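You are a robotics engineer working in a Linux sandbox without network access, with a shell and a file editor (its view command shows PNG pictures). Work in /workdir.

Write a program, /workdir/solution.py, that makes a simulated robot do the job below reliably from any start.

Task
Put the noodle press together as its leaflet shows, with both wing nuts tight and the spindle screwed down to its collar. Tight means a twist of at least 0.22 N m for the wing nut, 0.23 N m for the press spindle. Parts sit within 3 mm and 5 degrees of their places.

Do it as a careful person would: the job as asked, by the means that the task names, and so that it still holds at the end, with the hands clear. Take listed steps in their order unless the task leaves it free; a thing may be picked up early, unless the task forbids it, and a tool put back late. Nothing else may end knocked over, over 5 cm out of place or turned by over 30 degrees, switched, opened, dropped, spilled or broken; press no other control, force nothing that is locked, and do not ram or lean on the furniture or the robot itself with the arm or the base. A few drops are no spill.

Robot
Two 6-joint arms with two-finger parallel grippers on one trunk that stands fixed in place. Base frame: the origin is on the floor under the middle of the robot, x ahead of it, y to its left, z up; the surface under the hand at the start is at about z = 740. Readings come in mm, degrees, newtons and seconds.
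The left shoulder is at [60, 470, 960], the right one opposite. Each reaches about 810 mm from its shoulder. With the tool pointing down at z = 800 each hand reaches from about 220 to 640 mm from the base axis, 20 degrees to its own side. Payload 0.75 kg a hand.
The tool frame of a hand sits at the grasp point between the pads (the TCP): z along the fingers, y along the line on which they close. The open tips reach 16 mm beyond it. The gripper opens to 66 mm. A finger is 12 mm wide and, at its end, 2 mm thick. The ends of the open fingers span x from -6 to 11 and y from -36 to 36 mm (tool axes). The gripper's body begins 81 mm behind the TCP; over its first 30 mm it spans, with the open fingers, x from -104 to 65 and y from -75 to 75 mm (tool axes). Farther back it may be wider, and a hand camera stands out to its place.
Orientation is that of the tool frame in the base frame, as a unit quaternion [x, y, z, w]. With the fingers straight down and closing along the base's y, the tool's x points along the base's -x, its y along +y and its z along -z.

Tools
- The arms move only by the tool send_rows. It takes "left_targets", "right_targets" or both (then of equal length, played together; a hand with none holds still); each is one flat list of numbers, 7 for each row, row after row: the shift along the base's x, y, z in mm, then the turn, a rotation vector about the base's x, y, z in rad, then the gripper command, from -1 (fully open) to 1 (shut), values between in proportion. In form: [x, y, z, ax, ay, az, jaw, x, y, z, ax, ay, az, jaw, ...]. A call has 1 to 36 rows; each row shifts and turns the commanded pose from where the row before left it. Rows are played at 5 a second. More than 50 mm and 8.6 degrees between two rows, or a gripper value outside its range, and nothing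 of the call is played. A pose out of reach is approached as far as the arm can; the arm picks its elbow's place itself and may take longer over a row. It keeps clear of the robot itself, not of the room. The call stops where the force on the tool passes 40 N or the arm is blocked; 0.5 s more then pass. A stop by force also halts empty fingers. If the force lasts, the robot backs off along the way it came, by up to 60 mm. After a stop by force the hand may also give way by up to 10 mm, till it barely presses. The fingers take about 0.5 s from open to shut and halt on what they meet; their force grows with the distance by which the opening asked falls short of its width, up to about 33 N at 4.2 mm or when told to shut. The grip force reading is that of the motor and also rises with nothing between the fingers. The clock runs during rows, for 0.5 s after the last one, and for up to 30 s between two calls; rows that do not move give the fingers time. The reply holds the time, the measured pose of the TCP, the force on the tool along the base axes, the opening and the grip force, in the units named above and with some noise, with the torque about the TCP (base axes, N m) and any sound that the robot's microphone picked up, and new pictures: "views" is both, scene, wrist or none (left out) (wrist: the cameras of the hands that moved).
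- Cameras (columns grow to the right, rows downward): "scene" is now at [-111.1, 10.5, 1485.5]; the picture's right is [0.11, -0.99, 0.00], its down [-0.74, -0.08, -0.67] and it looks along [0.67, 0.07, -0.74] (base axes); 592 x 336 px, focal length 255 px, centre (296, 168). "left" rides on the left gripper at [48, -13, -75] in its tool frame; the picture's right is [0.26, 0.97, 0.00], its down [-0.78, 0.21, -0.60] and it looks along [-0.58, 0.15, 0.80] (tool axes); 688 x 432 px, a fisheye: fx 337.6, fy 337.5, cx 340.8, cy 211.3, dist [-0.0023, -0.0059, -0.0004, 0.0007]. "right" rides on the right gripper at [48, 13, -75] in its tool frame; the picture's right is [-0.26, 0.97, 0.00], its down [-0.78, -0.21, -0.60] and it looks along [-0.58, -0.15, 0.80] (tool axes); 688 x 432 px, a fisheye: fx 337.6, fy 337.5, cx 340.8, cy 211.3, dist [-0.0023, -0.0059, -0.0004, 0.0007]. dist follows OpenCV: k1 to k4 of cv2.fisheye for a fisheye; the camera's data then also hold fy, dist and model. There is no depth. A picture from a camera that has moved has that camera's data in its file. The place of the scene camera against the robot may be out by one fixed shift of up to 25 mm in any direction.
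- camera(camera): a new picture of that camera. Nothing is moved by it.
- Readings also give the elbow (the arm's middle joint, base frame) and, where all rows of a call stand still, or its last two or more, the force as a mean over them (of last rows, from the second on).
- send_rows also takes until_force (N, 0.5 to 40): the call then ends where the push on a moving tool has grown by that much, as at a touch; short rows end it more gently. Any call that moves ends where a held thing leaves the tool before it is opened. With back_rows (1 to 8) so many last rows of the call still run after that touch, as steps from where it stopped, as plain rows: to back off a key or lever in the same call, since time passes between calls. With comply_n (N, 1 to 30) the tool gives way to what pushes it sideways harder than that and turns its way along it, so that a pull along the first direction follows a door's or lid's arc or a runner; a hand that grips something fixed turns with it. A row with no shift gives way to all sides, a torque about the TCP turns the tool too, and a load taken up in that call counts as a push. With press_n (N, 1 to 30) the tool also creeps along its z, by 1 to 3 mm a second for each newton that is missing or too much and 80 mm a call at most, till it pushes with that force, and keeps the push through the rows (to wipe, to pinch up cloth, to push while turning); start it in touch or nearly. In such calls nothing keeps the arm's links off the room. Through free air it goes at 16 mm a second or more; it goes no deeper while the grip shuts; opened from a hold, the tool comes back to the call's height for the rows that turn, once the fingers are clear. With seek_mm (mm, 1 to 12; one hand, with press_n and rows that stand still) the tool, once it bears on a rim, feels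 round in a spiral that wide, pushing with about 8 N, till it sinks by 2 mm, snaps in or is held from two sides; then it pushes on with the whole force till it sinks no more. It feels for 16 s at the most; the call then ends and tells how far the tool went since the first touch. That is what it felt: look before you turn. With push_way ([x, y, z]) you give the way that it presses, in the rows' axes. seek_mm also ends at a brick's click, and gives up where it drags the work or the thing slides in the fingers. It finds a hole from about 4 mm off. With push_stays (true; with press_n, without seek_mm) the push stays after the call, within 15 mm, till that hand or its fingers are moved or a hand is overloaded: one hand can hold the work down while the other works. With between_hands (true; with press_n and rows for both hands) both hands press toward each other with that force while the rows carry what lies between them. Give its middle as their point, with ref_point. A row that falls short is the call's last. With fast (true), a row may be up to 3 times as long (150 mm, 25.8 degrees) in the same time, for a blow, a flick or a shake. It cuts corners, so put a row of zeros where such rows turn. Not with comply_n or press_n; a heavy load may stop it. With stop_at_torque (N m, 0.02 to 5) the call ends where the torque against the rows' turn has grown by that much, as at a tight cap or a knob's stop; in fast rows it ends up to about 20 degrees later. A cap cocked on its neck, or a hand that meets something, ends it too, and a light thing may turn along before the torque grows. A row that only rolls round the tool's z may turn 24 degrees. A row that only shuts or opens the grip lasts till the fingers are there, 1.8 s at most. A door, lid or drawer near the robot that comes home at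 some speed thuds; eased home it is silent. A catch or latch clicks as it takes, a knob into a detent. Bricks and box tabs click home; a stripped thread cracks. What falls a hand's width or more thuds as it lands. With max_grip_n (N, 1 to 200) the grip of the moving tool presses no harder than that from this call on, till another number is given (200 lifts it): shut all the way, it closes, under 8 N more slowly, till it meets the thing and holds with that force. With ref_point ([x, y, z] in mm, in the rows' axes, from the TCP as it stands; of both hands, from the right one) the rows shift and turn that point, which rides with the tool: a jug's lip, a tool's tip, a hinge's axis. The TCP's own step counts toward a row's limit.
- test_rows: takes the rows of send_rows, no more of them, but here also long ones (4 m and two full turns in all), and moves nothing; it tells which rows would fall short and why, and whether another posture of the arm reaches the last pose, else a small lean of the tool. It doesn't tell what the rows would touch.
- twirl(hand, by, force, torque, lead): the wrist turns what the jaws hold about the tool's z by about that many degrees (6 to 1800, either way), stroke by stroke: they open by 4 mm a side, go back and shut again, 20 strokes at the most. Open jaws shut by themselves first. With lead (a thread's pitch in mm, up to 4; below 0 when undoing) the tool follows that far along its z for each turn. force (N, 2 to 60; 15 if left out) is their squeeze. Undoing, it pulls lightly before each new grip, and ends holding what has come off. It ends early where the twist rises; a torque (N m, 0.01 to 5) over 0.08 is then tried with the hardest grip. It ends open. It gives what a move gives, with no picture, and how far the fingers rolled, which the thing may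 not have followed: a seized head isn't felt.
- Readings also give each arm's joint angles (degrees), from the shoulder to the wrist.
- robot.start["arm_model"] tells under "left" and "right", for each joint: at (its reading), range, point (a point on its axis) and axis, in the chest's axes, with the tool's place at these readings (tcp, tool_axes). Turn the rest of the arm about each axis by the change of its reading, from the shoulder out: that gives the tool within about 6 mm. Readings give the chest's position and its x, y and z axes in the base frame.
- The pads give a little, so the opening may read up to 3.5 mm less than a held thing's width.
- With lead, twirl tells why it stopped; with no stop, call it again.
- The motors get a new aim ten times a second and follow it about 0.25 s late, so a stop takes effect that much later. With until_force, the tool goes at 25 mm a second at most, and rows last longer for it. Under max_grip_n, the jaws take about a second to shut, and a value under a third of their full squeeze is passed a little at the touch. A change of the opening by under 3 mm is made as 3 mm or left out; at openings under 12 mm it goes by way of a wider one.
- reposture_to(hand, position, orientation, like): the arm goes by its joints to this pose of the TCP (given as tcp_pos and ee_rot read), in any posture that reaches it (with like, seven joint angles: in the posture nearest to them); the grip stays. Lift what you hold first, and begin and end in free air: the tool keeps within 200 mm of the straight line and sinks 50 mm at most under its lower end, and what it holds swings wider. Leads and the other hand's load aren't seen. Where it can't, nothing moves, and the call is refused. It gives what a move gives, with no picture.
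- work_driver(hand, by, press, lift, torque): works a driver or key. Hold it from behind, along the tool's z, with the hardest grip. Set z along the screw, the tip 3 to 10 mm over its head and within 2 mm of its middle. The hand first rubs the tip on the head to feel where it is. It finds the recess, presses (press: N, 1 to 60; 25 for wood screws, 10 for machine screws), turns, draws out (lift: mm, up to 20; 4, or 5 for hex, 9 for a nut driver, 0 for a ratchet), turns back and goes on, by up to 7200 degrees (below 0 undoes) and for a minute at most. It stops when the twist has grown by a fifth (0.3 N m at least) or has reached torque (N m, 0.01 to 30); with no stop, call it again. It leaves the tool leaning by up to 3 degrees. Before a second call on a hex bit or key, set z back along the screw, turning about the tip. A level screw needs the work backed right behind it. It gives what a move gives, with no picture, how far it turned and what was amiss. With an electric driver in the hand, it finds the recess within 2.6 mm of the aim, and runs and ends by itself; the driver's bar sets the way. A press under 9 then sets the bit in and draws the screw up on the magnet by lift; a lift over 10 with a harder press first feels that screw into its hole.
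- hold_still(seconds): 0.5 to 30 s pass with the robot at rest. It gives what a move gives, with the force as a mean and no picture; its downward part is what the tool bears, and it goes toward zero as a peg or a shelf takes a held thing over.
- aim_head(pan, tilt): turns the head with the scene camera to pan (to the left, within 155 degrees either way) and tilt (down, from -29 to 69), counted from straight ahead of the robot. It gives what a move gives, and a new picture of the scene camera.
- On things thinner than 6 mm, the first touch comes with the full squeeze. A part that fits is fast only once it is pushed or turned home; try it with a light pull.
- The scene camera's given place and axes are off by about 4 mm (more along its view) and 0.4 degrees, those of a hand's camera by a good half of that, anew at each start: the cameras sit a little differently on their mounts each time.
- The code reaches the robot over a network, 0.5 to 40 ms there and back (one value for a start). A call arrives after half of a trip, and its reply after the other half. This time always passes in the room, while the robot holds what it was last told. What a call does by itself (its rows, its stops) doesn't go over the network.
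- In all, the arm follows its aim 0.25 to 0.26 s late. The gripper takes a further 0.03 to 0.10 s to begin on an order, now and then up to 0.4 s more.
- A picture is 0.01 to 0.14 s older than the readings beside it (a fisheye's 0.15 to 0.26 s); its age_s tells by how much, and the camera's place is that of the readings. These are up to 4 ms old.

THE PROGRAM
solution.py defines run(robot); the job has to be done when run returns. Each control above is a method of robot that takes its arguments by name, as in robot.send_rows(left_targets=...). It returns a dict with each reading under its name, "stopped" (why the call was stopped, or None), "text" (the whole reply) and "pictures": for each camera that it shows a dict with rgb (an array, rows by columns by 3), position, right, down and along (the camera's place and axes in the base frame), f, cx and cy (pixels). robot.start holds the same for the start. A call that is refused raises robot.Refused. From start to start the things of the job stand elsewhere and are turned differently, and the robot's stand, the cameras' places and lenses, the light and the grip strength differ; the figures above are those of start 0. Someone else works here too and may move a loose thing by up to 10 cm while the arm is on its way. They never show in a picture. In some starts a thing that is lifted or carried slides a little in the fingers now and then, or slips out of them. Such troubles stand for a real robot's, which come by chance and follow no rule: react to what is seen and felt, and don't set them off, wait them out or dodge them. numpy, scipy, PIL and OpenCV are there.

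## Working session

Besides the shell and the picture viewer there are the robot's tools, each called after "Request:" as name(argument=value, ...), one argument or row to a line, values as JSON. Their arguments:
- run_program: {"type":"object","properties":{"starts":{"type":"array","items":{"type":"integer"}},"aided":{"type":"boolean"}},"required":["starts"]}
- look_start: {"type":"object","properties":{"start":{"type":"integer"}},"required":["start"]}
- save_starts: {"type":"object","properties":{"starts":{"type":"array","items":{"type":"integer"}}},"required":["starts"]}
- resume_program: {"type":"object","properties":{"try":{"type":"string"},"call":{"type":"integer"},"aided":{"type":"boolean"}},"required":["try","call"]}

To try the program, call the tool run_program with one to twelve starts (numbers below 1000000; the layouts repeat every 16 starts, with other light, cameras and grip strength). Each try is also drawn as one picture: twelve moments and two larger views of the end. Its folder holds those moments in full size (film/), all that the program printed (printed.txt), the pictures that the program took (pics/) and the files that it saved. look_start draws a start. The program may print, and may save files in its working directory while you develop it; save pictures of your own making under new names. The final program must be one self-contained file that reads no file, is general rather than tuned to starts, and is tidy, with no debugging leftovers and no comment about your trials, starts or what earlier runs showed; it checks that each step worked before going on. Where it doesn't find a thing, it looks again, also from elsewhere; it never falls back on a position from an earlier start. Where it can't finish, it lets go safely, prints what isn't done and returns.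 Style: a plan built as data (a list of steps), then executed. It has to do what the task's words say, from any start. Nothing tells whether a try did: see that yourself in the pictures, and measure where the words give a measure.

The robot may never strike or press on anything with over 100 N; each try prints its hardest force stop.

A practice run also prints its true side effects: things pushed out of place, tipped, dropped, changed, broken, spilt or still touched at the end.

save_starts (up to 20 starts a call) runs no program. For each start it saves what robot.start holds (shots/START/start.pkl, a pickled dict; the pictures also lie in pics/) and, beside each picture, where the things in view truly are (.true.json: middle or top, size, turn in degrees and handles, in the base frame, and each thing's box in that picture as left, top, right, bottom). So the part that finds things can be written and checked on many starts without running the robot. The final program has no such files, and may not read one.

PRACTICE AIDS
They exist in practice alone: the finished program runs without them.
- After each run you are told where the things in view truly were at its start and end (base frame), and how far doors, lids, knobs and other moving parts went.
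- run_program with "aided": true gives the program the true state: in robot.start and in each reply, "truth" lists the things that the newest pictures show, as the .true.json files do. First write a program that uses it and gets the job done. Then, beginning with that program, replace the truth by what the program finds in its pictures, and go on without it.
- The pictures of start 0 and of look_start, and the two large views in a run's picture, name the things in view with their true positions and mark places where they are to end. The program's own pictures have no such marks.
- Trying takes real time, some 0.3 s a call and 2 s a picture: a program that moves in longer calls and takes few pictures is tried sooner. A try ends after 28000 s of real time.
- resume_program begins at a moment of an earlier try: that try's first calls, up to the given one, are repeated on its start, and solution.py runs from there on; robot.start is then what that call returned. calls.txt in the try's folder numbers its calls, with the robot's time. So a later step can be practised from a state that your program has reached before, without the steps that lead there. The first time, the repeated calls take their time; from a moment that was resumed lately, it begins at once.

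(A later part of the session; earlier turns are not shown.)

```bash
cd /workdir && cat src/a_geometry.py src/b_shapes.py src/c_kit.py
```

```text
import numpy as np
import cv2
from scipy.spatial import ConvexHull, cKDTree
from scipy.spatial.transform import Rotation

# ------------------------------------------------------------------ geometry
# Lengths are in mm. A pose is a 4 x 4 matrix.
X, Y, Z = np.eye(3)


def unit(v):
    v = np.asarray(v, float)
    return v / np.maximum(np.linalg.norm(v, axis=-1, keepdims=True), 1e-12)


def rot(axis, degrees):
    return Rotation.from_rotvec(unit(axis) * np.radians(degrees)).as_matrix()


def rotvec(R):
    return Rotation.from_matrix(R[:3, :3]).as_rotvec()


def pose(p=(0, 0, 0), R=None):
    T = np.eye(4)
    T[:3, 3] = p
    if R is not None:
        T[:3, :3] = R
    return T


def inv(T):
    return pose(-T[:3, :3].T @ T[:3, 3], T[:3, :3].T)


def apply(T, points):
    return np.asarray(points, float) @ T[:3, :3].T + T[:3, 3]


def shifted(T, by):
    return pose(by) @ T


def twist(d):
    """The pose of a shift d[:3] and a turn d[3:] (rad)."""
    return pose(d[:3], Rotation.from_rotvec(d[3:6]).as_matrix())


def untwist(T):
    return np.r_[T[:3, 3], rotvec(T)]


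def about(point, R):
    """The motion that turns by R about a point."""
    return pose(point - R @ point, R)


def angle_between(a, b):
    return np.degrees(np.arccos(np.clip(unit(a) @ unit(b), -1, 1)))


def align(a, b):
    """The smallest turn that takes direction a to direction b."""
    axis = np.cross(unit(a), unit(b))
    if np.linalg.norm(axis) < 1e-9:
        axis = np.cross(a, X if abs(unit(a)[0]) < 0.9 else Y)
    return rot(axis, angle_between(a, b))


def yaw_of(v):
    return np.degrees(np.arctan2(v[1], v[0]))


def wrap(degrees, period=360):
    return (degrees + period / 2) % period - period / 2


def cross_matrix(v):
    return np.array([[0, -v[2], v[1]], [v[2], 0, -v[0]], [-v[1], v[0], 0.0]])


def adjoint(T):
    """Takes a small twist in T's own frame to the same motion in T's parent frame."""
    R = T[:3, :3]
    return np.block([[R, cross_matrix(T[:3, 3]) @ R], [np.zeros((3, 3)), R]])


# -------------------------------------------------------------------- shapes
NOTHING, GREY, RED, YELLOW, BLACK, WHITE = range(6)
SKIN = 0.15  # solids are this much smaller than their edges, so that an edge doesn't hide itself


def cylinder_span(o, d, centre, radius, z0, z1):
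    """Where rays o + t d enter and leave a cylinder along z."""
    ox, oy = o[0] - centre[0], o[1] - centre[1]
    a = d[:, 0] ** 2 + d[:, 1] ** 2 + 1e-12
    b = (ox * d[:, 0] + oy * d[:, 1]) / a
    square = b * b - (ox * ox + oy * oy - radius * radius) / a
    half = np.sqrt(np.maximum(square, 0))
    dz = np.where(np.abs(d[:, 2]) < 1e-9, 1e-9, d[:, 2])
    ta, tb = (z0 - o[2]) / dz, (z1 - o[2]) / dz
    enter = np.maximum(-b - half, np.minimum(ta, tb))
    leave = np.minimum(-b + half, np.maximum(ta, tb))
    return enter, np.where(square > 0, leave, -np.inf)


def planes_span(o, d, normals, offsets):
    """Where rays o + t d enter and leave the convex solid normals . p <= offsets."""
    speed = d @ normals.T
    speed = np.where(np.abs(speed) < 1e-9, 1e-9, speed)
    t = (offsets - normals @ o) / speed
    return np.where(speed < 0, t, -np.inf).max(1), np.where(speed > 0, t, np.inf).min(1)


class Shape:
    """A rigid thing: edge samples to match in pictures, and solids for hiding and for collisions."""

    def __init__(self, spacing=1.0):
        self.spacing = spacing
        self.samples = np.zeros((0, 16))  # point, tangent, length, radius, two face normals, weight, tag
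        self.solids = []
        self.corners = np.zeros((0, 3))

    def _add(self, points, tangents, length, radius=0, faces=(0,) * 6, weight=1.0, tag=0):
        block = np.zeros((len(points), 16))
        block[:, :3], block[:, 3:6], block[:, 6], block[:, 7] = points, tangents, length, radius
        block[:, 8:14], block[:, 14], block[:, 15] = faces, weight, tag
        self.samples = np.vstack([self.samples, block])

    def line(self, a, b, radius=0, faces=(0,) * 6, margin=0.6, **how):
        """A straight edge or, with a radius, the two outlines of a rod."""
        a, b = np.array(a, float), np.array(b, float)
        length = np.linalg.norm(b - a)
        n = max(2, int(length / self.spacing))
        points = a + np.linspace(margin, length - margin, n)[:, None] * unit(b - a)
        for side in ([1, -1] if radius else [0]):
            self._add(points, unit(b - a), length / n, side * radius, faces, **how)

    def ring(self, centre, z, radius, **how):
        n = max(24, int(2 * np.pi * radius / min(self.spacing, 1.0)))
        c, s = np.cos(np.arange(n) * 2 * np.pi / n), np.sin(np.arange(n) * 2 * np.pi / n)
        self._add(np.c_[centre[0] + radius * c, centre[1] + radius * s, np.full(n, z)],
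                  np.c_[-s, c, 0 * c], 2 * np.pi * radius / n, **how)

    def _solid(self, kind, data, holes, colour, corners):
        self.solids.append((kind, data, holes, colour))
        self.corners = np.vstack([self.corners, corners])
        self.centre = (self.corners.min(0) + self.corners.max(0)) / 2
        self.radius = np.linalg.norm(self.corners - self.centre, axis=1).max()

    def drum(self, radius, z0, z1, colour, centre=(0, 0), bore=None, rings=(True, True), **how):
        """A cylinder along z; bore is (radius, from, to)."""
        self.line((*centre, z0), (*centre, z1), radius, **how)
        for z, shown in zip((z0, z1), rings):
            if shown:
                self.ring(centre, z, radius, **how)
        holes = []
        if bore:
            holes = [(centre, bore[0], bore[1] - 5 * (bore[1] <= z0), bore[2] + 5 * (bore[2] >= z1))]
            for z in bore[1:]:
                self.ring(centre, z, bore[0], **how)
        corners = [(centre[0] + radius * np.cos(a), centre[1] + radius * np.sin(a), z)
                   for a in np.arange(8) * np.pi / 4 for z in (z0, z1)]
        self._solid("drum", (centre, radius, z0, z1), holes, colour, corners)

    def box(self, low, high, colour, rounding=0, holes=(), **how):
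        """A box; holes are (x, y, radius) and go through it along z."""
        ends = np.array([low, high], float)
        normals, offsets = [*np.eye(3), *-np.eye(3)], [*ends[1], *-ends[0]]
        for k in range(3):
            i, j = (k + 1) % 3, (k + 2) % 3
            for si in (0, 1):
                for sj in (0, 1):
                    ni, nj = np.eye(3)[i] * (2 * si - 1), np.eye(3)[j] * (2 * sj - 1)
                    edge = np.zeros((2, 3))
                    edge[:, i], edge[:, j], edge[:, k] = ends[si, i], ends[sj, j], ends[:, k]
                    self.line(*(edge - rounding * (ni + nj)), rounding, (*ni, *nj), 0.6 + rounding, **how)
                    if rounding:
                        normals.append(unit(ni + nj))
                        offsets.append(normals[-1] @ edge[0] - 0.6 * rounding)
        for x, y, radius in holes:
            for z in ends[:, 2]:
                self.ring((x, y), z, radius, weight=2.0)
        holes = [((x, y), radius, low[2] - 5, high[2] + 5) for x, y, radius in holes]
        corners = [(x, y, z) for x in ends[:, 0] for y in ends[:, 1] for z in ends[:, 2]]
        self._solid("planes", (np.array(normals), np.array(offsets)), holes, colour, corners)

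    def hull(self, points, colour):
        """A convex solid round the points, without edges."""
        planes = np.unique(ConvexHull(points).equations.round(6), axis=0)
        self._solid("planes", (planes[:, :3], -planes[:, 3]), [], colour, points)

    def cast(self, o, d, grow=0.0):
        """Distance to, and colour of, the first solid along each of the rays from o."""
        depth, colour = np.full(len(d), np.inf), np.zeros(len(d), int)
        along = d @ (self.centre - o)
        near = np.flatnonzero(np.sum((self.centre - o) ** 2) - np.maximum(along, 0) ** 2 < (self.radius + grow + 2) ** 2)
        if not len(near):
            return depth, colour
        d, grow = d[near], grow - SKIN
        for kind, data, holes, its_colour in self.solids:
            if kind == "drum":
                enter, leave = cylinder_span(o, d, data[0], data[1] + grow, data[2] - grow, data[3] + grow)
            else:
                enter, leave = planes_span(o, d, data[0], data[1] + grow)
            for centre, radius, z0, z1 in holes:
                h0, h1 = cylinder_span(o, d, centre, max(radius - grow, 0), z0 + grow, z1 - grow)
                enter = np.where((h0 <= enter) & (enter < h1), h1, enter)
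            hit = (enter < leave) & (enter > 0) & (enter < depth[near])
            depth[near[hit]], colour[near[hit]] = enter[hit], its_colour
        return depth, colour

    def distance(self, points):
        """A lower bound of each point's distance to the shape (below 0 inside)."""
        best = np.full(len(points), np.inf)
        for kind, data, _, _ in self.solids:
            if kind == "drum":
                out = np.hypot(points[:, 0] - data[0][0], points[:, 1] - data[0][1]) - data[1]
                up = np.maximum(data[2] - points[:, 2], points[:, 2] - data[3])
                gap = np.where((out > 0) & (up > 0), np.hypot(out, up), np.maximum(out, up))
            else:
                gap = (points @ data[0].T - data[1]).max(1)
            best = np.minimum(best, gap)
        return best

    def surface(self, reach):
        """Points on the surface, so that none of it is farther than about reach from one of them."""
        low, high = self.corners.min(0), self.corners.max(0)
        grid = np.meshgrid(*(np.arange(a - reach, b + reach, reach / 2.5) for a, b in zip(low, high)))
        points = np.stack(grid, -1).reshape(-1, 3)
        points = points[np.abs(self.distance(points) - reach / 4) < reach / 4]
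        for _ in range(4):
            gap = self.distance(points)
            points = points - gap[:, None] * unit(np.array([self.distance(points + 0.01 * a) - gap for a in (X, Y, Z)]).T)
        points = np.vstack([self.corners, points[np.argsort(-np.linalg.norm(points - self.centre, axis=1))]])
        tree, covered, chosen = cKDTree(points), np.zeros(len(points), bool), []
        for k, point in enumerate(points):
            if not covered[k] or k < len(self.corners):
                chosen.append(point)
                covered[tree.query_ball_point(point, reach)] = True
        return np.array(chosen)

    def edges_from(self, eye):
        """The edge samples as seen from a point, hidden ones included."""
        s = self.samples
        curved = np.flatnonzero(s[:, 7])
        if not len(curved):
            return s
        s = s.copy()
        c = s[curved]
        to_eye = eye - c[:, :3]
        to_eye -= np.sum(to_eye * c[:, 3:6], 1, keepdims=True) * c[:, 3:6]
        lean = np.minimum(np.abs(c[:, 7]) / np.linalg.norm(to_eye, axis=1), 1)[:, None]
        normal = lean * unit(to_eye) + np.sign(c[:, 7:8]) * np.sqrt(1 - lean ** 2) * np.cross(c[:, 3:6], unit(to_eye))
        s[curved, :3] += np.abs(c[:, 7:8]) * normal
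        keep = np.ones(len(s), bool)
        keep[curved] = (np.sum(normal * c[:, 8:11], 1) >= 0) & (np.sum(normal * c[:, 11:14], 1) >= 0) & (lean[:, 0] < 1)
        return s[keep]


# ------------------------------------------------------------------- the kit
D = dict(rod=70, plate=18.4, round=3.3, post=64, post_r=10.8, foot_r=15.8, rod_r=3.8, stand_r=2, sock_r=17.8, sock=46,
         hx=34, hy=8, h0=64.5, h1=82, hr=5, col_r=8.7, col0=36, col1=43, neck=5.8, sl_r=10.7, sl_b=5.1,
         cr_hole=4.6, cr_big=24.3, bar_hole=4.5, bar_mid=6, die_r=29, die_b=26.4, die_step=8, die_foot=24, die_floor=8.5,
         ba_r=24.4, ba_b=21.4, pi_r=20.5, pi_seat=7, hub_r=9, hub=12, nut_b=5.1, wing=2, w0=2.6, w1=9.5, w2=21.8, w3=12, w4=15,
         sl1=58, sl2=8, sp=-50, board_r=4)


def make_kit(D):
    K = {}
    s = K["base"] = Shape(2.0)
    s.box((-60, -105, 0), (60, 105, D['plate']), RED, D['round'])
    for y in (D['rod'], -D['rod']):
        s.drum(D['post_r'], D['plate'] + 6, D['post'], RED, (0, y), rings=(False, True), weight=0.6)
        s.ring((0, y), D['plate'], D['foot_r'], weight=0.6)
        s.drum(D['rod_r'], D['post'], 210, GREY, (0, y), rings=(False, True), tag=1)
    s = K["board"] = Shape(5.0)
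    s.box((-170, -370, -12), (170, 370, 0), GREY, D['board_r'], weight=0.5)
    s = K["stand"] = Shape(2.0)
    s.box((-35, -75, 0), (35, 75, 10), YELLOW, D['stand_r'])
    s.drum(D['sock_r'], 10, D['sock'], YELLOW, (0, D['sp']), weight=0.6)
    s = K["spindle"] = Shape()
    s.box((-D['hy'], -D['hx'], D['h0']), (D['hy'], D['hx'], D['h1']), YELLOW, D['hr'])
    s.drum(D['col_r'], D['col0'], D['col1'], GREY)
    s.drum(D['neck'], 0, D['h0'], GREY, rings=(True, False))
    s = K["sleeve"] = Shape()
    s.drum(D['sl_r'], 0, 90, BLACK, bore=(D['sl_b'], 0, 90))
    s = K["cradle"] = Shape()
    s.box((-31, -88, 0), (31, 88, 14), GREY, holes=[(0, D['rod'], D['cr_hole']), (0, -D['rod'], D['cr_hole']), (0, 0, D['cr_big'])])
    s = K["bar"] = Shape()
    s.box((-16, -88, 0), (16, 88, 16), RED, holes=[(0, D['rod'], D['bar_hole']), (0, -D['rod'], D['bar_hole']), (0, 0, D['bar_mid'])])
    s = K["die"] = Shape()
    s.drum(D['die_foot'], 0, D['die_step'], YELLOW, rings=(True, False))
    s.drum(D['die_r'], D['die_step'], 24, YELLOW, bore=(D['die_b'], D['die_floor'], 24))
    s = K["barrel"] = Shape()
    s.drum(D['ba_r'], 0, 75, GREY, bore=(D['ba_b'], 0, 75))
    s = K["piston"] = Shape()
    s.drum(D['pi_r'], 0, 58, WHITE)
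    s.ring((0, 0), 58, D['pi_seat'], weight=0.5)
    s = K["nut"] = Shape(0.7)
    s.drum(D['hub_r'], 0, D['hub'], YELLOW, bore=(D['nut_b'], 0, D['hub']))
    outline = np.array([(D['hub_r'] - 0.3, D['w0']), (20, D['w1']), (20, D['w2']), (D['w3'], D['w2']), (D['hub_r'] - 0.3, D['w4'])])
    for side in (1, -1):
        faces = [np.c_[side * outline[:, 0], np.full(5, y), outline[:, 1]] for y in (D['wing'], -D['wing'])]
        s.hull(np.vstack(faces), YELLOW)
        for face in faces:
            for a, b in zip(face, face[1:]):
                s.line(a, b)
        for a, b in zip(faces[0][1:4], faces[1][1:4]):
            s.line(a, b)
    return K


KIT = make_kit(D)


def finger_shape(side):
    """A finger, with the inner edge of its tip in the plane y = 0 of the tool frame."""
    shape, mirror = Shape(0.5), np.array([1, side, 1])
    tip = np.array([(-1.34, 0, 16.3), (8.35, 0, 16.4), (8.35, 2.3, 16.4), (-1.34, 2.3, 16.3)]) * mirror
    knuckle = np.array([(-21.5, 5.6, -39), (19.7, 5.6, -39), (19.7, 25.6, -39), (-21.5, 22, -39)]) * mirror
    shape.hull(np.vstack([tip, knuckle]), BLACK)
    shape.hull(np.array([(x, y, z) for x in (-22, 25) for y, z in ((4, -39), (30, -39), (0, -81), (35, -81))]) * mirror, BLACK)
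    shape.line(tip[0], tip[1], margin=1.5)
    for corner, share in ((0, 0.83), (2, 0.48)):
        shape.line(tip[corner], tip[corner] + share * (knuckle[corner] - tip[corner]), margin=1.5)
    return shape


FINGERS = {side: finger_shape(side) for side in (1, -1)}


def palm_shape():
    """The gripper's body in the tool frame: rail, motor, the tall block on its back, and the camera."""
    shape = Shape(4.0)
    for low, high in (((-28, -75, -115), (25, 75, -81)), ((-30, -32, -220), (28, 32, -115)),
                      ((-60, -15, -135), (-28, 15, -108)), ((25, -21, -100), (62, 21, -70))):
        shape.box(low, high, BLACK)
    shape.hull(np.array([(x, y, z) for x, z in ((-104, -86), (-55, -108), (-55, -135), (-104, -135)) for y in (-23, 23)]), BLACK)
    return shape


def block(low, high):
    shape = Shape(20.0)
    shape.box(low, high, BLACK)
    return shape


PALM = palm_shape()
LINK = block((-28, -28, -20), (28, 28, 300))
```

```bash
cd /workdir && cat src/d_vision.py src/e_arm.py src/f_belief.py
```

```text
# -------------------------------------------------------------------- vision
def ramp(x, low, high):
    return np.clip((x - low) / (high - low), 0, 1)


def sample(image, uv):
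    """The image's values at an array of (column, row) places."""
    flat = np.ascontiguousarray(uv.reshape(-1, uv.shape[-2], 2), np.float32)
    values = cv2.remap(image, flat, None, cv2.INTER_LINEAR, borderMode=cv2.BORDER_REPLICATE)
    return values.reshape(uv.shape[:-1] + image.shape[2:])


def edge_field(rgb):
    """Edge strength (0 to 1) times the cosine and sine of twice the edge's angle."""
    gx, gy = (cv2.Sobel(rgb, cv2.CV_32F, *order, scale=1 / 8) for order in ((1, 0), (0, 1)))
    xx, yy, xy = (gx * gx).mean(2), (gy * gy).mean(2), (gx * gy).mean(2)
    field = cv2.GaussianBlur(np.dstack([xx - yy, 2 * xy]), (0, 0), 0.8)
    return field / (cv2.GaussianBlur(xx + yy, (0, 0), 0.8)[..., None] + 25)


class View:
    """A picture, its lens, and the pose of its camera."""

    def __init__(self, picture):
        self.rgb = cv2.GaussianBlur(np.asarray(picture["rgb"], np.float32), (0, 0), 0.6)
        self.size = np.array(self.rgb.shape[1::-1])
        self.focal = np.array([picture["f"], picture.get("fy", picture["f"])], float)
        self.middle = np.array([picture["cx"], picture["cy"]], float)
        self.dist = picture["dist"] if picture.get("model") == "fisheye" else None
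        axes = np.array([picture["right"], picture["down"], picture["along"]]).T
        self.pose = pose(picture["position"], Rotation.from_matrix(axes).as_matrix())
        self.blockers = []  # (shape, pose, margin) of robot parts in the picture
        self._cache = {}

    def _bend(self, theta):
        t = theta * theta
        return 1 + t * (self.dist[0] + t * (self.dist[1] + t * (self.dist[2] + t * self.dist[3])))

    def project(self, points):
        p = (points - self.pose[:3, 3]) @ self.pose[:3, :3]
        if self.dist is None:
            return p[..., :2] / np.maximum(p[..., 2:], 1e-3) * self.focal + self.middle
        r = np.hypot(p[..., 0], p[..., 1]) + 1e-9
        theta = np.arctan2(r, p[..., 2])
        return p[..., :2] * (theta * self._bend(np.minimum(theta, 1.4)) / r)[..., None] * self.focal + self.middle

    def rays(self, uv):
        xy = (uv - self.middle) / self.focal
        if self.dist is None:
            return unit(np.c_[xy, np.ones(len(xy))]) @ self.pose[:3, :3].T
        theta = bent = np.linalg.norm(xy, axis=1)
        for _ in range(3):
            theta = bent / self._bend(theta)
        return np.c_[unit(xy) * np.sin(theta)[:, None], np.cos(theta)] @ self.pose[:3, :3].T

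    def inside(self, uv, border=4):
        ok = np.all((uv > border) & (uv < self.size - 1 - border), -1)
        return ok if self.dist is None else ok & (np.linalg.norm(uv - self.middle, axis=-1) < 1.02 * self.focal[0] - border)

    def likeness(self):
        """For each pixel and each colour of the kit, how well they agree (0 to 1)."""
        if "likeness" not in self._cache:
            coarse = self.rgb[::4, ::4].reshape(-1, 3)
            level = coarse.mean(1)
            plain = coarse[(level > 60) & (level < 225) & (np.ptp(coarse, axis=1) < 0.25 * level)]
            cast = np.median(plain / plain.mean(1, keepdims=True), 0) if len(plain) > 200 else np.ones(3)
            r, g, b = cv2.split(cv2.GaussianBlur(self.rgb, (0, 0), 0.7) / cast.astype(np.float32))
            level = np.maximum(r, g) + 20
            red = ramp((r - np.maximum(g, b)) / level, 0.15, 0.3) * ramp((g - b) / (np.abs(r - b) + 1), 0.45, 0.3)
            yellow = ramp((np.minimum(r, g) - b) / level, 0.12, 0.25) * (1 - red)
            grey = 1 - np.maximum(red, yellow)
            black = ramp(np.maximum(r, g), 110, 55)
            white = grey * ramp(np.minimum(r, b), 70, 150)
            self._cache["likeness"] = np.dstack([np.ones_like(r), grey, red, yellow, black, white]).astype(np.float32)
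        return self._cache["likeness"]

    def fields(self, blur):
        """Blurred maps for the coarse search: edge direction, and the slopes of redness and yellowness."""
        if blur not in self._cache:
            if "edges" not in self._cache:
                self._cache["edges"] = edge_field(self.rgb)
            edges = cv2.GaussianBlur(self._cache["edges"], (0, 0), blur) * np.float32(0.7 * np.hypot(blur, 1.5))
            edges /= np.maximum(np.linalg.norm(edges, axis=2, keepdims=True), 1)
            maps = [edges]
            for colour in (RED, YELLOW):
                soft = cv2.GaussianBlur(self.likeness()[..., colour], (0, 0), blur) * np.float32(2.5 * blur / 8)
                maps.append(np.dstack([cv2.Sobel(soft, cv2.CV_32F, 1, 0), cv2.Sobel(soft, cv2.CV_32F, 0, 1)]))
            self._cache[blur] = maps
        return self._cache[blur]

    def cast(self, bodies, rays):
        """Distance to, and colour of, the first of the (shape, pose) bodies along each ray."""
        depth, colour = np.full(len(rays), np.inf), np.zeros(len(rays), int)
        for shape, T, *margin in bodies:
            t, c = shape.cast(apply(inv(T), self.pose[:3, 3]), rays @ T[:3, :3], *margin)
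            colour, depth = np.where(t < depth, c, colour), np.minimum(t, depth)
        return depth, colour


class Edges:
    """The edges of some bodies that a view should show."""

    def __init__(self, view, bodies, others=(), step=3.0):
        self.view = view
        eye = view.pose[:3, 3]
        rows = []
        for k, (shape, T) in enumerate(bodies):
            s = shape.edges_from(apply(inv(T), eye))
            rows.append(np.c_[apply(T, s[:, :3]), s[:, 3:6] @ T[:3, :3].T, s[:, [6, 14, 15]], np.full(len(s), k)])
        s = np.vstack(rows)
        uv = view.project(s[:, :3])
        along = (view.project(s[:, :3] + 0.1 * s[:, 3:6]) - uv) * 10
        pixels = np.minimum(np.linalg.norm(along, axis=1) * s[:, 6], step) * view.inside(uv)
        keep = np.flatnonzero(np.diff(np.floor(np.cumsum(pixels) / step + 1e-6), prepend=0) > 0)
        s, uv, normal = s[keep], uv[keep], unit(along[keep])[:, ::-1] * (1, -1)
        solid = [*bodies, *others]
        depth = np.linalg.norm(s[:, :3] - eye, axis=1)
        seen = view.cast(solid + view.blockers, unit(s[:, :3] - eye))[0] > depth - 0.3
        s, self.uv, self.normal = s[seen], uv[seen], normal[seen]
        self.points, self.weight, self.tag, self.body = s[:, :3], s[:, 7], s[:, 8].astype(int), s[:, 9].astype(int)
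        beside = np.vstack([self.uv - 2 * self.normal, self.uv + 2 * self.normal])
        self.sides = view.cast(solid, view.rays(beside))[1].reshape(2, -1)

    def __len__(self):
        return len(self.points)

    def motion(self, frame):
        """Pixels that each sample moves for a small twist of the bodies in that frame (n x 2 x 6)."""
        axes = frame[:3, :3].T
        moves = [np.broadcast_to(a, self.points.shape) for a in axes]
        moves += [np.cross(a, self.points - frame[:3, 3]) for a in axes]
        steps = np.array([0.01] * 3 + [1e-4] * 3)[:, None, None]
        return ((self.view.project(self.points + np.array(moves) * steps) - self.uv) / steps).transpose(1, 2, 0)

    def coarse_scores(self, shifts, blur):
        """How well the edges match for each of many sets of pixel shifts (m x n x 2)."""
        edges, *slopes = self.view.fields(blur)
        uv = self.uv + shifts
        nx, ny = self.normal.T
        score = np.sum(sample(edges, uv) * np.c_[nx * nx - ny * ny, 2 * nx * ny].astype(np.float32), 2) @ self.weight
        for colour, slope in zip((RED, YELLOW), slopes):
            rise = (self.sides[1] == colour) * 1.0 - (self.sides[0] == colour)
            k = np.flatnonzero(rise)
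            if len(k):
                score += 1.5 * np.sum(sample(slope, uv[:, k]) * self.normal[k], 2) @ (rise * self.weight)[k]
        return score

    def match(self, reach):
        """For each sample, the offset along its normal to the likeliest edge, and that edge's quality (0 to 1)."""
        n = int(np.ceil(reach)) + 3
        offsets = np.arange(-n, n + 1)
        line = self.uv[:, None] + offsets[None, :, None] * self.normal[:, None]
        sideways = self.normal[:, None, ::-1] * (1.5, -1.5)
        left, middle, right = (sample(self.view.rgb, line + k * sideways) for k in (-1, 0, 1))
        colours = (left + middle + right) / 3
        across = np.sqrt(np.mean(np.gradient(colours, axis=1) ** 2, 2))
        along = np.sqrt(np.mean((right - left) ** 2, 2)) / 3
        quality = across ** 2 / (across ** 2 + 12 + 3 * along ** 2)
        rows, columns = np.arange(len(self))[:, None], np.arange(len(offsets))
        pixel = np.clip(np.rint(line), 0, self.view.size - 1).astype(int)
        likeness = self.view.likeness()[pixel[..., 1], pixel[..., 0]]
        for side, shift in ((0, -2), (1, 2)):
            there, mine, other = np.clip(columns + shift, 0, 2 * n), self.sides[side][:, None], self.sides[1 - side][:, None]
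            agrees = likeness[rows, there, mine]
            outline = (mine != other) & ((other == RED) | (other == YELLOW))
            quality *= (0.25 + 0.75 * agrees) * (1 - 0.6 * outline * likeness[rows, there, other])
        peak = np.zeros(across.shape, bool)
        peak[:, 1:-1] = (across[:, 1:-1] >= across[:, :-2]) & (across[:, 1:-1] > across[:, 2:])
        best = np.argmax(quality * peak * across ** 0.15 * np.exp(-0.5 * (offsets / reach) ** 2), 1).clip(1, 2 * n - 1)
        rows = rows[:, 0]
        a, b, c = across[rows, best - 1], across[rows, best], across[rows, best + 1]
        offset = offsets[best] + np.clip(0.5 * (a - c) / np.minimum(a - 2 * b + c, -1e-6), -0.5, 0.5)
        return offset, (quality * peak)[rows, best]


class Fit:
    """Bodies, moved together so that their edges lie on those of one or more views.

    The motion is twist(spread @ z) in the given frame, with z standard normal beforehand.
    """
    PIXEL_NOISE = 1.5  # well over a sample's own scatter: neighbours share their errors

    def __init__(self, views, bodies, frame, spread, others=(), z=None):
        self.views, self.bodies, self.frame, self.spread, self.others = views, bodies, frame, spread, others
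        self.z = np.zeros(spread.shape[1]) if z is None else z
        self.information = np.zeros((len(self.z),) * 2)
        self.support = self.expected = 0.0
        self.hits = np.zeros((0, 4))

    @property
    def motion(self):
        return self.frame @ twist(self.spread @ self.z) @ inv(self.frame)

    @property
    def pose(self):
        return self.motion @ self.bodies[0][1]

    @property
    def share(self):
        """The share of the expected edges that were found."""
        return self.support / (self.expected + 5)

    def edges(self, step=3.0):
        motion = self.motion
        bodies = [(shape, motion @ T) for shape, T in self.bodies]
        found = [Edges(view, bodies, self.others, step) for view in self.views]
        frame = pose(apply(motion, self.frame[:3, 3]), self.frame[:3, :3])
        return [(e, e.motion(frame) @ self.spread) for e in found if len(e)]

    def refine(self, reaches=(4, 2.5, 1.5)):
        for reach in reaches:
            found = self.edges()
            if not found:
                break
            slope = np.vstack([np.einsum("nk,nkj->nj", e.normal, J) for e, J in found])
            offset, quality = np.hstack([e.match(reach) for e, _ in found])
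            weight, body, tag = np.hstack([(e.weight, e.body, e.tag) for e, _ in found])
            change = np.zeros(len(self.z))
            for scale in reach * np.array([1, 0.7, 0.5, 0.4, 0.4]):
                miss = offset - slope @ change
                w = weight * quality / (1 + (miss / scale) ** 2) ** 2 / self.PIXEL_NOISE ** 2
                self.information = slope.T @ (w[:, None] * slope)
                change = np.linalg.solve(self.information + np.eye(len(change)), slope.T @ (w * offset) - self.z)
            self.z = self.z + change
            good = quality * np.exp(-0.5 * (offset - slope @ change) ** 2)
            self.hits = np.c_[good, weight, body, tag]
            self.support, self.expected = good @ weight, weight.sum()
        return self

    def search(self, tries=3):
        """Looks over the whole spread, coarse to fine, and refines the best few places."""
        found = self.edges()
        if not found:
            return self
        count = sum(len(e) for e, _ in found)
        found = self.edges(3.0 * max(1, count / 220)) or found
        slope = np.vstack([np.einsum("nk,nkj->nj", e.normal, J) for e, J in found])
        metric = slope.T @ slope / len(slope)
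        pixels = np.sqrt(np.trace(metric))
        if pixels < 2:
            return self.refine()
        blurs = [b for b in (8, 4, 2) if b <= max(2, pixels / 2.5)]
        random = np.random.default_rng(0)

        def scores(dz, blur):
            total = sum(e.coarse_scores(np.tensordot(dz, J, (1, 2)), blur) for e, J in found)
            return total / len(slope) - 0.004 * np.sum((self.z + dz) ** 2, 1)

        def distinct(dz, score, apart, most):
            chosen = []
            for _ in range(most):
                chosen.append(dz[np.argmax(score)])
                gap = dz - chosen[-1]
                score = np.where(np.sum(gap @ metric * gap, 1) < apart ** 2, -np.inf, score)
                if not np.isfinite(score.max()):
                    break
            return chosen

        dz = 1.3 * random.standard_normal((2000, len(self.z)))
        dz[0] = 0
        seeds = distinct(dz, scores(dz, blurs[0]), 1.2 * blurs[0], tries + 3)
        for blur in blurs:
            local = np.linalg.cholesky(np.linalg.inv(np.eye(len(self.z)) + 2 * metric / blur ** 2))
            best = []
            for seed in seeds:
                for width in (1.2, 0.6):
                    dz = seed + width * random.standard_normal((120, len(self.z))) @ local.T
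                    score = scores(dz, blur)
                    seed = dz[np.argsort(score)[-8:]].mean(0)
                best.append((seed, score.max()))
            seeds = distinct(np.array([b[0] for b in best]), np.array([b[1] for b in best]), blur, len(best))
        fits = [Fit(self.views, self.bodies, self.frame, self.spread, self.others, self.z + seed).refine()
                for seed in seeds[:tries]]
        return max(fits, key=lambda f: f.support - 0.3 * f.expected - 0.5 * f.z @ f.z)

    def covariance(self):
        """Of the twist in the frame."""
        return self.spread @ np.linalg.inv(self.information + np.eye(len(self.z))) @ self.spread.T


def spread_of(mm, degrees):
    """A spread with these standard deviations along and about the three axes."""
    sizes = np.r_[np.broadcast_to(mm, 3), np.radians(np.broadcast_to(degrees, 3))]
    return np.diag(sizes)[:, sizes > 0]


# ---------------------------------------------------------------- kinematics
HANDS = ("left", "right")
UPPER_ARM, FOREARM, TOOL = np.array([59.5, 0, 300.0]), 300.0, 199.8
JOINT_LOW = np.radians([-175, -104, 2, -175, -105, -175])
JOINT_HIGH = np.radians([175, 70, 178, 175, 126, 175])


def shoulder(hand):
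    return np.array([60, 470 if hand == "left" else -470, 960.0])


def turns(axis, angles):
    """Rotation matrices about a base axis (1 for y, 2 for z)."""
    i, j = (axis + 1) % 3, (axis + 2) % 3
    R = np.zeros(np.shape(angles) + (3, 3))
    R[..., axis, axis] = 1
    R[..., i, i] = R[..., j, j] = np.cos(angles)
    R[..., j, i] = np.sin(angles)
    R[..., i, j] = -R[..., j, i]
    return R


def links(hand, q):
    """Poses of the forearm (at the elbow) and of the tool, for joints q (... x 6, rad, base frame's sense)."""
    q = np.asarray(q)
    upper = turns(2, q[..., 0]) @ turns(1, q[..., 1])
    fore = upper @ turns(1, q[..., 2]) @ turns(2, q[..., 3])
    forearm, tool = np.zeros((2,) + q.shape[:-1] + (4, 4))
    forearm[..., :3, :3], forearm[..., :3, 3] = fore, shoulder(hand) + upper @ UPPER_ARM
    tool[..., :3, :3] = fore @ turns(1, q[..., 4]) @ turns(2, q[..., 5])
    tool[..., :3, 3] = forearm[..., :3, 3] + FOREARM * fore[..., 2] + TOOL * tool[..., :3, 2]
    forearm[..., 3, 3] = tool[..., 3, 3] = 1
    return forearm, tool


def forward(hand, q):
    return links(hand, q)[1]


def inverse(hand, T):
    """Joints for tool poses T, with the wrist bent forward. Out of reach, the elbow comes out straight."""
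    w = T[..., :3, 3] - TOOL * T[..., :3, 2] - shoulder(hand)
    out, up = np.hypot(w[..., 0], w[..., 1]), w[..., 2]
    length, crank = np.linalg.norm(UPPER_ARM), np.arctan2(UPPER_ARM[0], UPPER_ARM[2])
    bend = np.arccos(np.clip((out ** 2 + up ** 2 - length ** 2 - FOREARM ** 2) / (2 * length * FOREARM), -1, 1))
    q0 = np.arctan2(w[..., 1], w[..., 0])
    q1 = np.arctan2(out, up) - np.arctan2(FOREARM * np.sin(bend), length + FOREARM * np.cos(bend)) - crank
    q2 = bend + crank
    R = np.swapaxes(turns(2, q0) @ turns(1, q1 + q2), -1, -2) @ T[..., :3, :3]
    return np.stack([q0, q1, q2, np.arctan2(R[..., 1, 2], R[..., 0, 2]), np.arccos(np.clip(R[..., 2, 2], -1, 1)),
                     np.arctan2(R[..., 2, 1], -R[..., 2, 0])], -1)


def difference(A, B):
    """The shift and turn, in base axes, from pose B to pose A."""
    return np.r_[A[:3, 3] - B[:3, 3], rotvec(A[:3, :3] @ B[:3, :3].T)]


def jacobian(hand, q):
    moved = forward(hand, q + 1e-4 * np.eye(6))
    here = forward(hand, q)
    return np.array([difference(T, here) for T in moved]).T / 1e-4


def read_joints(hand, reply):
    """The joint readings, made finer by the reading of the tool's pose."""
    q = np.radians(np.array(reply[hand + "_joint angles"])[[0, 1, 3, 4, 5, 6]])
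    q *= [1, 1, 1, 1, 1, 1] if hand == "right" else [-1, 1, 1, -1, 1, -1]
    read = pose(reply[hand + "_tcp_pos"], Rotation.from_quat(reply[hand + "_ee_rot"]).as_matrix())
    weight = np.r_[[1 / 0.1] * 3, [1 / 0.0007] * 3]
    J = weight[:, None] * jacobian(hand, q)
    return q + np.linalg.solve(J.T @ J + np.eye(6) / 0.0005 ** 2, J.T @ (weight * difference(read, forward(hand, q))))


# --------------------------------------------------------------- calibration
class Belief:
    """A Kalman filter over all that the readings get wrong, in a frame that is tied to the press.

    For each arm: joint offsets, where its shoulder is, how its camera sits, the play at the tool,
    and how the held part sits in the fingers. And the place of the scene camera.
    """
    PLAY = np.r_[[0.8] * 3, np.radians([0.25] * 3)]

    def __init__(self, press_doubt):
        names = [(hand, what) for hand in HANDS for what in ("joints", "shoulder", "mount", "play", "grip")]
        self.at = {name: slice(6 * k, 6 * k + 6) for k, name in enumerate(names + [("scene", "mount")])}
        self.x = np.zeros(6 * len(self.at))
        sizes = {"joints": np.radians([2.0] * 6), "shoulder": np.r_[[8] * 3, np.radians([0.4] * 3)],
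                 "mount": np.r_[1.4, 1.4, 2.7, np.radians([0.25] * 3)], "play": self.PLAY, "grip": np.full(6, 1e-3)}
        sizes = [sizes[what] for _, what in names] + [np.r_[[12] * 3, np.radians([0.4] * 3)]]
        self.P = np.diag(np.concatenate(sizes) ** 2)
        shared = np.zeros((len(self.x), 6))
        for hand in HANDS:
            shared[self.at[hand, "shoulder"]] = adjoint(pose(-shoulder(hand)))
        self.P += shared @ press_doubt @ shared.T
        self.grips = {hand: np.eye(4) for hand in HANDS}

    def part(self, owner, what, x=None):
        return (self.x if x is None else x)[self.at[owner, what]]

    def stand(self, hand, x=None):
        """The motion from an arm's own base frame to the world."""
        return pose(shoulder(hand)) @ twist(self.part(hand, "shoulder", x)) @ pose(-shoulder(hand))

    def links(self, hand, q, x=None):
        forearm, tool = links(hand, q + self.part(hand, "joints", x))
        stand = self.stand(hand, x)
        return stand @ forearm, stand @ tool @ twist(self.part(hand, "play", x))

    def tool(self, hand, q, x=None):
        return self.links(hand, q, x)[1]

    def joints(self, hand, T):
        """The joint readings at which the tool is truly at T."""
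        own = inv(self.stand(hand)) @ T @ inv(twist(self.part(hand, "play")))
        return inverse(hand, own) - self.part(hand, "joints")

    def grip(self, hand, x=None):
        """The held part's pose in the tool frame."""
        return twist(self.part(hand, "grip", x)) @ self.grips[hand]

    def take(self, hand, grip, spread):
        at = self.at[hand, "grip"]
        self.grips[hand], self.x[at] = grip, 0
        self.P[at, :] = self.P[:, at] = 0
        self.loosen(hand, "grip", spread)

    def loosen(self, owner, what, spread):
        at = self.at[owner, what]
        self.P[at, at] += spread @ spread.T + 1e-12 * np.eye(6)

    def moved(self, hand, radians):
        """The play changes as the arm moves."""
        at, kept = self.at[hand, "play"], np.exp(-0.02 - radians / 0.4)
        self.x[at] *= kept
        self.P[at, :] *= kept
        self.P[:, at] *= kept
        self.loosen(hand, "play", np.diag(self.PLAY * np.sqrt(1 - kept ** 2)))

    def slopes(self, function):
        """How the pose function(x) twists, in its own frame, with each number of the state."""
        back = inv(function(self.x))
        return np.array([untwist(back @ function(self.x + step)) for step in 1e-5 * np.eye(len(self.x))]).T / 1e-5

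    def doubt(self, function):
        H = self.slopes(function)
        return H @ self.P @ H.T

    def observe(self, function, measure):
        """Takes in a measurement of the pose function(x). measure(spread) gives a Fit in that pose's frame, or None."""
        H = self.slopes(function)
        prior = H @ self.P @ H.T + np.diag(np.r_[[0.12] * 3, np.radians([0.04] * 3)] ** 2)
        fit = measure(np.linalg.cholesky(prior))
        if fit is not None:
            gain = self.P @ H.T @ np.linalg.inv(prior)
            self.x = self.x + gain @ fit.spread @ fit.z
            self.P = self.P - gain @ (prior - fit.covariance()) @ gain.T
            self.P = (self.P + self.P.T) / 2
        return fit
```

```bash
cd /workdir && cat src/g_room.py src/h_rig.py
```

```text
# ---------------------------------------------------------------- collisions
ROOMY = 15.0  # clearances are only told up to this


class Cloud:
    """Points on a moving thing, each with the margin that it should keep, sorted into small groups."""

    def __init__(self, points, margins):
        groups = [np.c_[points, np.broadcast_to(margins, len(points))]]
        while len(groups[0]) > 24:
            groups = [half for g in groups for half in np.array_split(g[np.argsort(g[:, np.ptp(g[:, :3], axis=0).argmax()])], 2)]
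        self.groups = np.array([np.resize(g, (len(groups[0]), 4)) for g in groups])
        self.centres = self.groups[..., :3].mean(1)
        self.radii = (np.linalg.norm(self.groups[..., :3] - self.centres[:, None], axis=2) + self.groups[..., 3]).max(1)
        self.centre = self.centres.mean(0)
        self.radius = (np.linalg.norm(self.centres - self.centre, axis=1) + self.radii).max()

    def clearance(self, poses, bodies):
        """For each of many poses, the least room left between the points and the (shape, pose) bodies."""
        least = np.full(len(poses), ROOMY)
        middles = poses[:, :3, :3] @ self.centre + poses[:, :3, 3]
        for shape, T in bodies:
            near = np.flatnonzero((shape.distance(apply(inv(T), middles)) < self.radius + ROOMY) & (least > -ROOMY))
            if not len(near):
                continue
            local = inv(T) @ poses[near]
            turn, shift = np.swapaxes(local[:, :3, :3], 1, 2), local[:, None, :3, 3]
            bound = shape.distance((self.centres @ turn + shift).reshape(-1, 3)).reshape(len(near), -1) - self.radii
            m, k = np.nonzero(bound < least[near, None])
            if len(m):
                points = self.groups[k, :, :3] @ turn[m] + shift[m]
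                gaps = shape.distance(points.reshape(-1, 3)).reshape(len(m), -1) - self.groups[k, :, 3]
                np.minimum.at(least, near[m], gaps.min(1))
        return least


def finger_cloud(shape):
    fine, coarse = shape.surface(3.0), shape.surface(6.0)
    points = np.vstack([fine[fine[:, 2] > -12], coarse[coarse[:, 2] <= -12]])
    return Cloud(points, 1.0 + 0.05 * (16 - points[:, 2]))


FINGER_CLOUDS = {side: finger_cloud(shape) for side, shape in FINGERS.items()}
PALM_CLOUD = Cloud(PALM.surface(8.0), 6.0)
FOREARM_CLOUD = Cloud(np.linspace(0, FOREARM, 16)[:, None] * Z, 45.0)
PART_CLOUDS = {kind: Cloud(shape.surface(7.0), 2.0) for kind, shape in KIT.items() if kind not in ("board", "base", "stand")}


def hand_bodies(tool, opening):
    return [(PALM, tool)] + [(FINGERS[side], tool @ pose(side * opening / 2 * Y)) for side in (1, -1)]


def hand_clearance(forearms, tools, opening, bodies):
    gaps = [FINGER_CLOUDS[side].clearance(tools @ pose(side * opening / 2 * Y), bodies) for side in (1, -1)]
    return np.min(gaps + [PALM_CLOUD.clearance(tools, bodies), FOREARM_CLOUD.clearance(forearms, bodies)], 0)


def strain(q):
    """How awkward postures are: 0 at ease, infinite where they mustn't be used."""
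    degrees = np.degrees(q)
    block_inward = np.maximum(np.cos(q[..., 5]) * -1, 0)
    room = np.stack([(degrees[..., 2] - 29) / 20, (degrees[..., 4] - 14) / 20, (120 - 22 * block_inward - degrees[..., 4]) / 12,
                     np.degrees(np.minimum(q - JOINT_LOW, JOINT_HIGH - q)).min(-1) / 20 - 0.2], -1)
    return np.where(room.min(-1) < 0, np.inf, np.sum(np.maximum(1 - room, 0) ** 2, -1))


LEVERS = np.array([500, 500, 400, 150, 200, 80.0])  # about how many mm a joint moves the hand for each radian


def stretch(a, b, step=10.0):
    """Postures on the straight way from a to b in joint space."""
    return np.linspace(a, b, 2 + int(np.linalg.norm((b - a) * LEVERS) / step))


def find_way(start, goal, free):
    """Postures to pass on the way from start to goal, or None. free(postures) tells which are allowed."""
    if free(stretch(start, goal)).all():
        return [start, goal]
    random = np.random.default_rng(0)
    trees = [[(start, None)], [(goal, None)]]

    def grow(tree, target):
        k = np.argmin(np.linalg.norm((np.array([node[0] for node in tree]) - target) * LEVERS, axis=1))
        way = stretch(tree[k][0], target)
        ok = free(way)
        last = len(way) - 1 if ok.all() else np.argmin(ok) - 2
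        if last > 0:
            tree.append((way[last], k))
        return tree[-1][0] if last > 0 else None, ok.all()

    def branch(tree):
        way, k = [], len(tree) - 1
        while k is not None:
            way.append(tree[k][0])
            k = tree[k][1]
        return way

    for turn in range(400):
        raised = np.radians([0, -12, 0, 0, 0, 0])
        target = start + random.random() * (goal - start) + raised + random.normal(size=6) * (60 + turn) / LEVERS
        reached, _ = grow(trees[turn % 2], target)
        if reached is not None and grow(trees[1 - turn % 2], reached)[1]:
            way = branch(trees[0])[::-1] + branch(trees[1])[1:]
            short = [way[0]]
            while len(way) > 1:
                k = next(k for k in range(len(way) - 1, 0, -1) if k == 1 or free(stretch(way[0], way[k])).all())
                way = way[k:]
                short.append(way[0])
            return short
    return None


# -------------------------------------------------------- the robot, as a rig
FULL_OPENING = 66.0


class Setback(Exception):
    """Something didn't go as planned; the step may be tried again."""


class Arm:
    """An arm's readings, and what it was last told.

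    Friction leaves each joint short of its command by its play; side (-1 to 1) is where in the play it stands.
    aim is where the joints would be if nothing held the hand back.
    """
    PLAY = np.radians([0.33, 0.65, 0.35, 0.35, 0.25, 0.45])

    def __init__(self, hand, reply):
        self.hand = hand
        self.q = self.aim = read_joints(hand, reply)
        self.side = np.zeros(6)
        self.opening, self.width = FULL_OPENING, reply[hand + "_gripper_width"]
        self.held = None
        self.mounts = []  # readings of the camera's pose in the tool frame

    def rows(self, path):
        """Rows that take the joints along a path of postures, with the play taken up ahead of time."""
        rows = []
        for q in path:
            before = forward(self.hand, self.aim + self.PLAY * self.side)
            moves = np.abs(q - self.aim) * LEVERS > 0.12
            self.side, self.aim = np.where(moves, np.sign(q - self.aim), self.side), np.where(moves, q, self.aim)
            step = difference(forward(self.hand, self.aim + self.PLAY * self.side), before)
            rows.append([*step, 1 - 2 * self.opening / FULL_OPENING])
        return rows


def eased(length, step):
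    """Shares of a way that start and end slowly and are at most one step apart."""
    n = int(np.ceil(length / step)) + 2 * (length > 0.5 * step) + (length == 0)
    speeds = np.minimum(np.minimum(np.arange(1, n + 1), np.arange(n, 0, -1) ** 1.5), 3)
    return np.cumsum(speeds) / speeds.sum()


def between(A, B, shares):
    """Poses on the straight way from A to B."""
    d = difference(B, A)
    return np.array([pose(A[:3, 3] + s * d[:3], Rotation.from_rotvec(s * d[3:]).as_matrix() @ A[:3, :3]) for s in shares])


class Rig:
    """Moves the arms, takes pictures, and keeps what is believed about the robot and the things around it."""

    def __init__(self, robot):
        self.robot, self.reply = robot, robot.start
        self.arms = {hand: Arm(hand, robot.start) for hand in HANDS}
        self.belief = None
        self.things = {}  # name: (shape, pose) of all that is at rest
        self.keep_out = []  # (shape, pose) of spaces that the arms stay out of
        self.landmarks = []  # names of the things that pictures are located by

    def call(self, name, **arguments):
        self.reply = getattr(self.robot, name)(**arguments)
        for hand, arm in self.arms.items():
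            q, arm.width = read_joints(hand, self.reply), self.reply[hand + "_gripper_width"]
            if self.belief and np.abs(q - arm.q).max() > 1e-3:
                self.belief.moved(hand, np.linalg.norm(q - arm.q))
            arm.q = q
        return self.reply

    # Where things are.
    def tool(self, hand, x=None):
        return self.belief.tool(hand, self.arms[hand].q, x)

    def carried(self, hand, x=None):
        return self.tool(hand, x) @ self.belief.grip(hand, x)

    def arm_bodies(self, hand):
        arm = self.arms[hand]
        forearm, tool = self.belief.links(hand, arm.q)
        upper = pose(shoulder(hand), align(Z, forearm[:3, 3] - shoulder(hand)))
        return hand_bodies(tool, arm.width) + [(LINK, forearm), (LINK, upper)]

    def held_bodies(self, hands=HANDS):
        return [(KIT[kind_of(self.arms[hand].held)], self.carried(hand)) for hand in hands if self.arms[hand].held]

    def obstacles(self, but=()):
        return self.keep_out + [body for name, body in self.things.items() if name not in but]

    def clearance(self, hand, q, opening=None, but=()):
        """The room that an arm, with what it holds, has in each of these postures."""
        arm, bodies = self.arms[hand], self.obstacles(but) + self.arm_bodies(other(hand)) + self.held_bodies([other(hand)])
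        forearms, tools = self.belief.links(hand, q)
        room = hand_clearance(forearms, tools, arm.width if opening is None else opening, bodies)
        if arm.held:
            room = np.minimum(room, PART_CLOUDS[kind_of(arm.held)].clearance(tools @ self.belief.grip(hand), bodies))
        return room

    # Moving.
    def play(self, hand, path, still=1, touching=False, **options):
        """Sends an arm along a path. True if it wasn't stopped. With touching, a lag is put down to contact."""
        arm = self.arms[hand]
        short = len(path) and np.linalg.norm((path[-1] - arm.aim) * LEVERS) < 25
        rows = arm.rows([*path] + [path[-1] if len(path) else arm.aim] * still)
        for part in np.array_split(rows, (len(rows) + 35) // 36):
            reply = self.call("send_rows", **{hand + "_targets": part.ravel().tolist()}, **options)
            if reply["stopped"] or "out of reach" in reply["text"]:
                arm.aim, arm.side = arm.q, np.zeros(6)
                return False
        if not touching and len(path):
            if short:
                arm.side = np.clip(arm.side + (arm.aim - arm.q) / arm.PLAY, -1, 1)
            arm.aim = arm.q
        return True

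    def travel(self, hand, goal, speed=40.0):
        """Takes an arm to a posture, round all that is in the way."""
        arm = self.arms[hand]
        ends = np.array([arm.aim, goal])
        room_at_ends = np.minimum(self.clearance(hand, ends), ROOMY) - 0.5

        def free(q):
            away = np.linalg.norm((q[:, None] - ends) * LEVERS, axis=2)
            needed = np.minimum((room_at_ends + 0.1 * away).min(1), ROOMY - 1)
            return (self.clearance(hand, q) > needed) & (np.isfinite(strain(q)) | (away.min(1) < 60))

        way = find_way(arm.aim, goal, free)
        if way is None:
            raise Setback("no free way for the %s arm" % hand)
        path = []
        for a, b in zip(way, way[1:]):
            tools = forward(hand, np.linspace(a, b, 11))
            steps = np.array([difference(B, A) for A, B in zip(tools, tools[1:])])
            length = 10 * max(np.linalg.norm(steps[:, :3], axis=1).max(), 380 * np.linalg.norm(steps[:, 3:], axis=1).max())
            path += [a + s * (b - a) for s in eased(length, speed)]
        if not self.play(hand, path):
            raise Setback("the %s arm was stopped on its way" % hand)

    def line(self, hand, goal, speed=15.0):
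        """The path that takes the tool straight to a pose."""
        start = self.belief.tool(hand, self.arms[hand].aim)
        d = difference(goal, start)
        length = max(np.linalg.norm(d[:3]), 200 * np.linalg.norm(d[3:]))
        return self.belief.joints(hand, between(start, goal, eased(length, speed)))

    def glide(self, hand, goal, speed=15.0, **options):
        return self.play(hand, self.line(hand, goal, speed), **options)

    def settle(self, hand, goal, within=0.6, tries=4):
        """Corrects the tool's pose in free air till it is that near the goal."""
        for _ in range(tries):
            d = difference(goal, self.tool(hand))
            if np.linalg.norm(d[:3]) < within and np.linalg.norm(d[3:]) < within / 100:
                break
            self.glide(hand, goal, 6.0)

    def fingers(self, hand, opening, **options):
        self.arms[hand].opening = float(np.clip(opening, 0, FULL_OPENING))
        self.play(hand, [], still=3, **options)

    # Looking.
    def picture(self, camera, reply=None):
        """A view whose camera(x) gives its camera's pose for a state x of the belief."""
        if reply is None and camera == "scene":
            reply = self.robot.camera(camera=camera)
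        elif reply is None:
            self.play(camera, [], views="wrist")
            reply = self.reply
        view, belief = View(reply["pictures"][camera]), self.belief
        view.owner = camera
        if camera == "scene":
            read = view.pose
            view.camera = lambda x: read @ twist(belief.part(camera, "mount", x))
        else:
            q, mounts = self.arms[camera].q, self.arms[camera].mounts
            mounts.append(inv(forward(camera, q)) @ view.pose)
            mount = mounts[0] @ twist(np.mean([untwist(inv(mounts[0]) @ T) for T in mounts], 0))
            view.camera = lambda x: belief.tool(camera, q, x) @ mount @ twist(belief.part(camera, "mount", x))
        return self.place(view)

    def place(self, view):
        view.pose = view.camera(self.belief.x)
        view.blockers = [(shape, T, 2.5) for hand in HANDS for shape, T in self.arm_bodies(hand)
                         if hand != view.owner or shape in FINGERS.values()]
        return view

    def gauge(self, view):
        """Corrects the place of a hand's camera by the outline of its own, empty fingers."""
        hand = view.owner

        def measure(spread):
            fit = Fit([view], hand_bodies(self.tool(hand), self.arms[hand].width)[1:], self.tool(hand), spread).search()
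            return fit if fit.share > 0.5 else None

        view.blockers = []
        fit = self.belief.observe(lambda x: inv(view.camera(x)) @ self.tool(hand, x), measure)
        self.place(view)
        return fit

    def locate(self, view):
        """Corrects the belief by the landmarks in a view. Gives the fit, or None if they didn't show."""
        bodies = [self.things[name] for name in self.landmarks]
        others = [body for name, body in self.things.items() if name not in self.landmarks] + self.held_bodies()
        frame = self.things["base"][1] @ pose(100 * Z)

        def measure(spread):
            fit = Fit([view], bodies, frame, spread, others).search()
            return fit if fit.support > 25 and fit.share > 0.3 else None

        fit = self.belief.observe(lambda x: inv(view.camera(x)) @ frame, measure)
        self.place(view)
        return fit

    def watch(self, view, hand):
        """Corrects the belief by what a view shows of the part in a hand."""
        def measure(spread):
            fit = Fit([view], self.held_bodies([hand]), self.carried(hand), spread, list(self.things.values())).search()
            return fit if fit.support > 10 and fit.share > 0.25 else None

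        fit = self.belief.observe(lambda x: inv(view.camera(x)) @ self.carried(hand, x), measure)
        self.place(view)
        return fit

    def look(self, camera):
        """Takes a picture, and corrects the belief by all that it shows."""
        view = self.picture(camera)
        view.located = self.locate(view)
        view.watched = {hand: self.watch(view, hand) for hand in HANDS if self.arms[hand].held}
        return view

    def match(self, view, shape, guess, spread, but=()):
        """Fits a shape near a guess; spread is in base axes, about the shape's middle."""
        frame = pose(apply(guess, shape.centre))
        doubt = self.belief.doubt(lambda x: inv(view.camera(x)) @ frame)
        spread = np.linalg.cholesky(doubt + spread @ spread.T + 1e-10 * np.eye(6))
        others = [body for name, body in self.things.items() if name not in but] + self.held_bodies()
        return Fit([view], [(shape, guess)], frame, spread, others).search()


def other(hand):
    return HANDS[1 - HANDS.index(hand)]


def kind_of(name):
    return name.split()[0]
```

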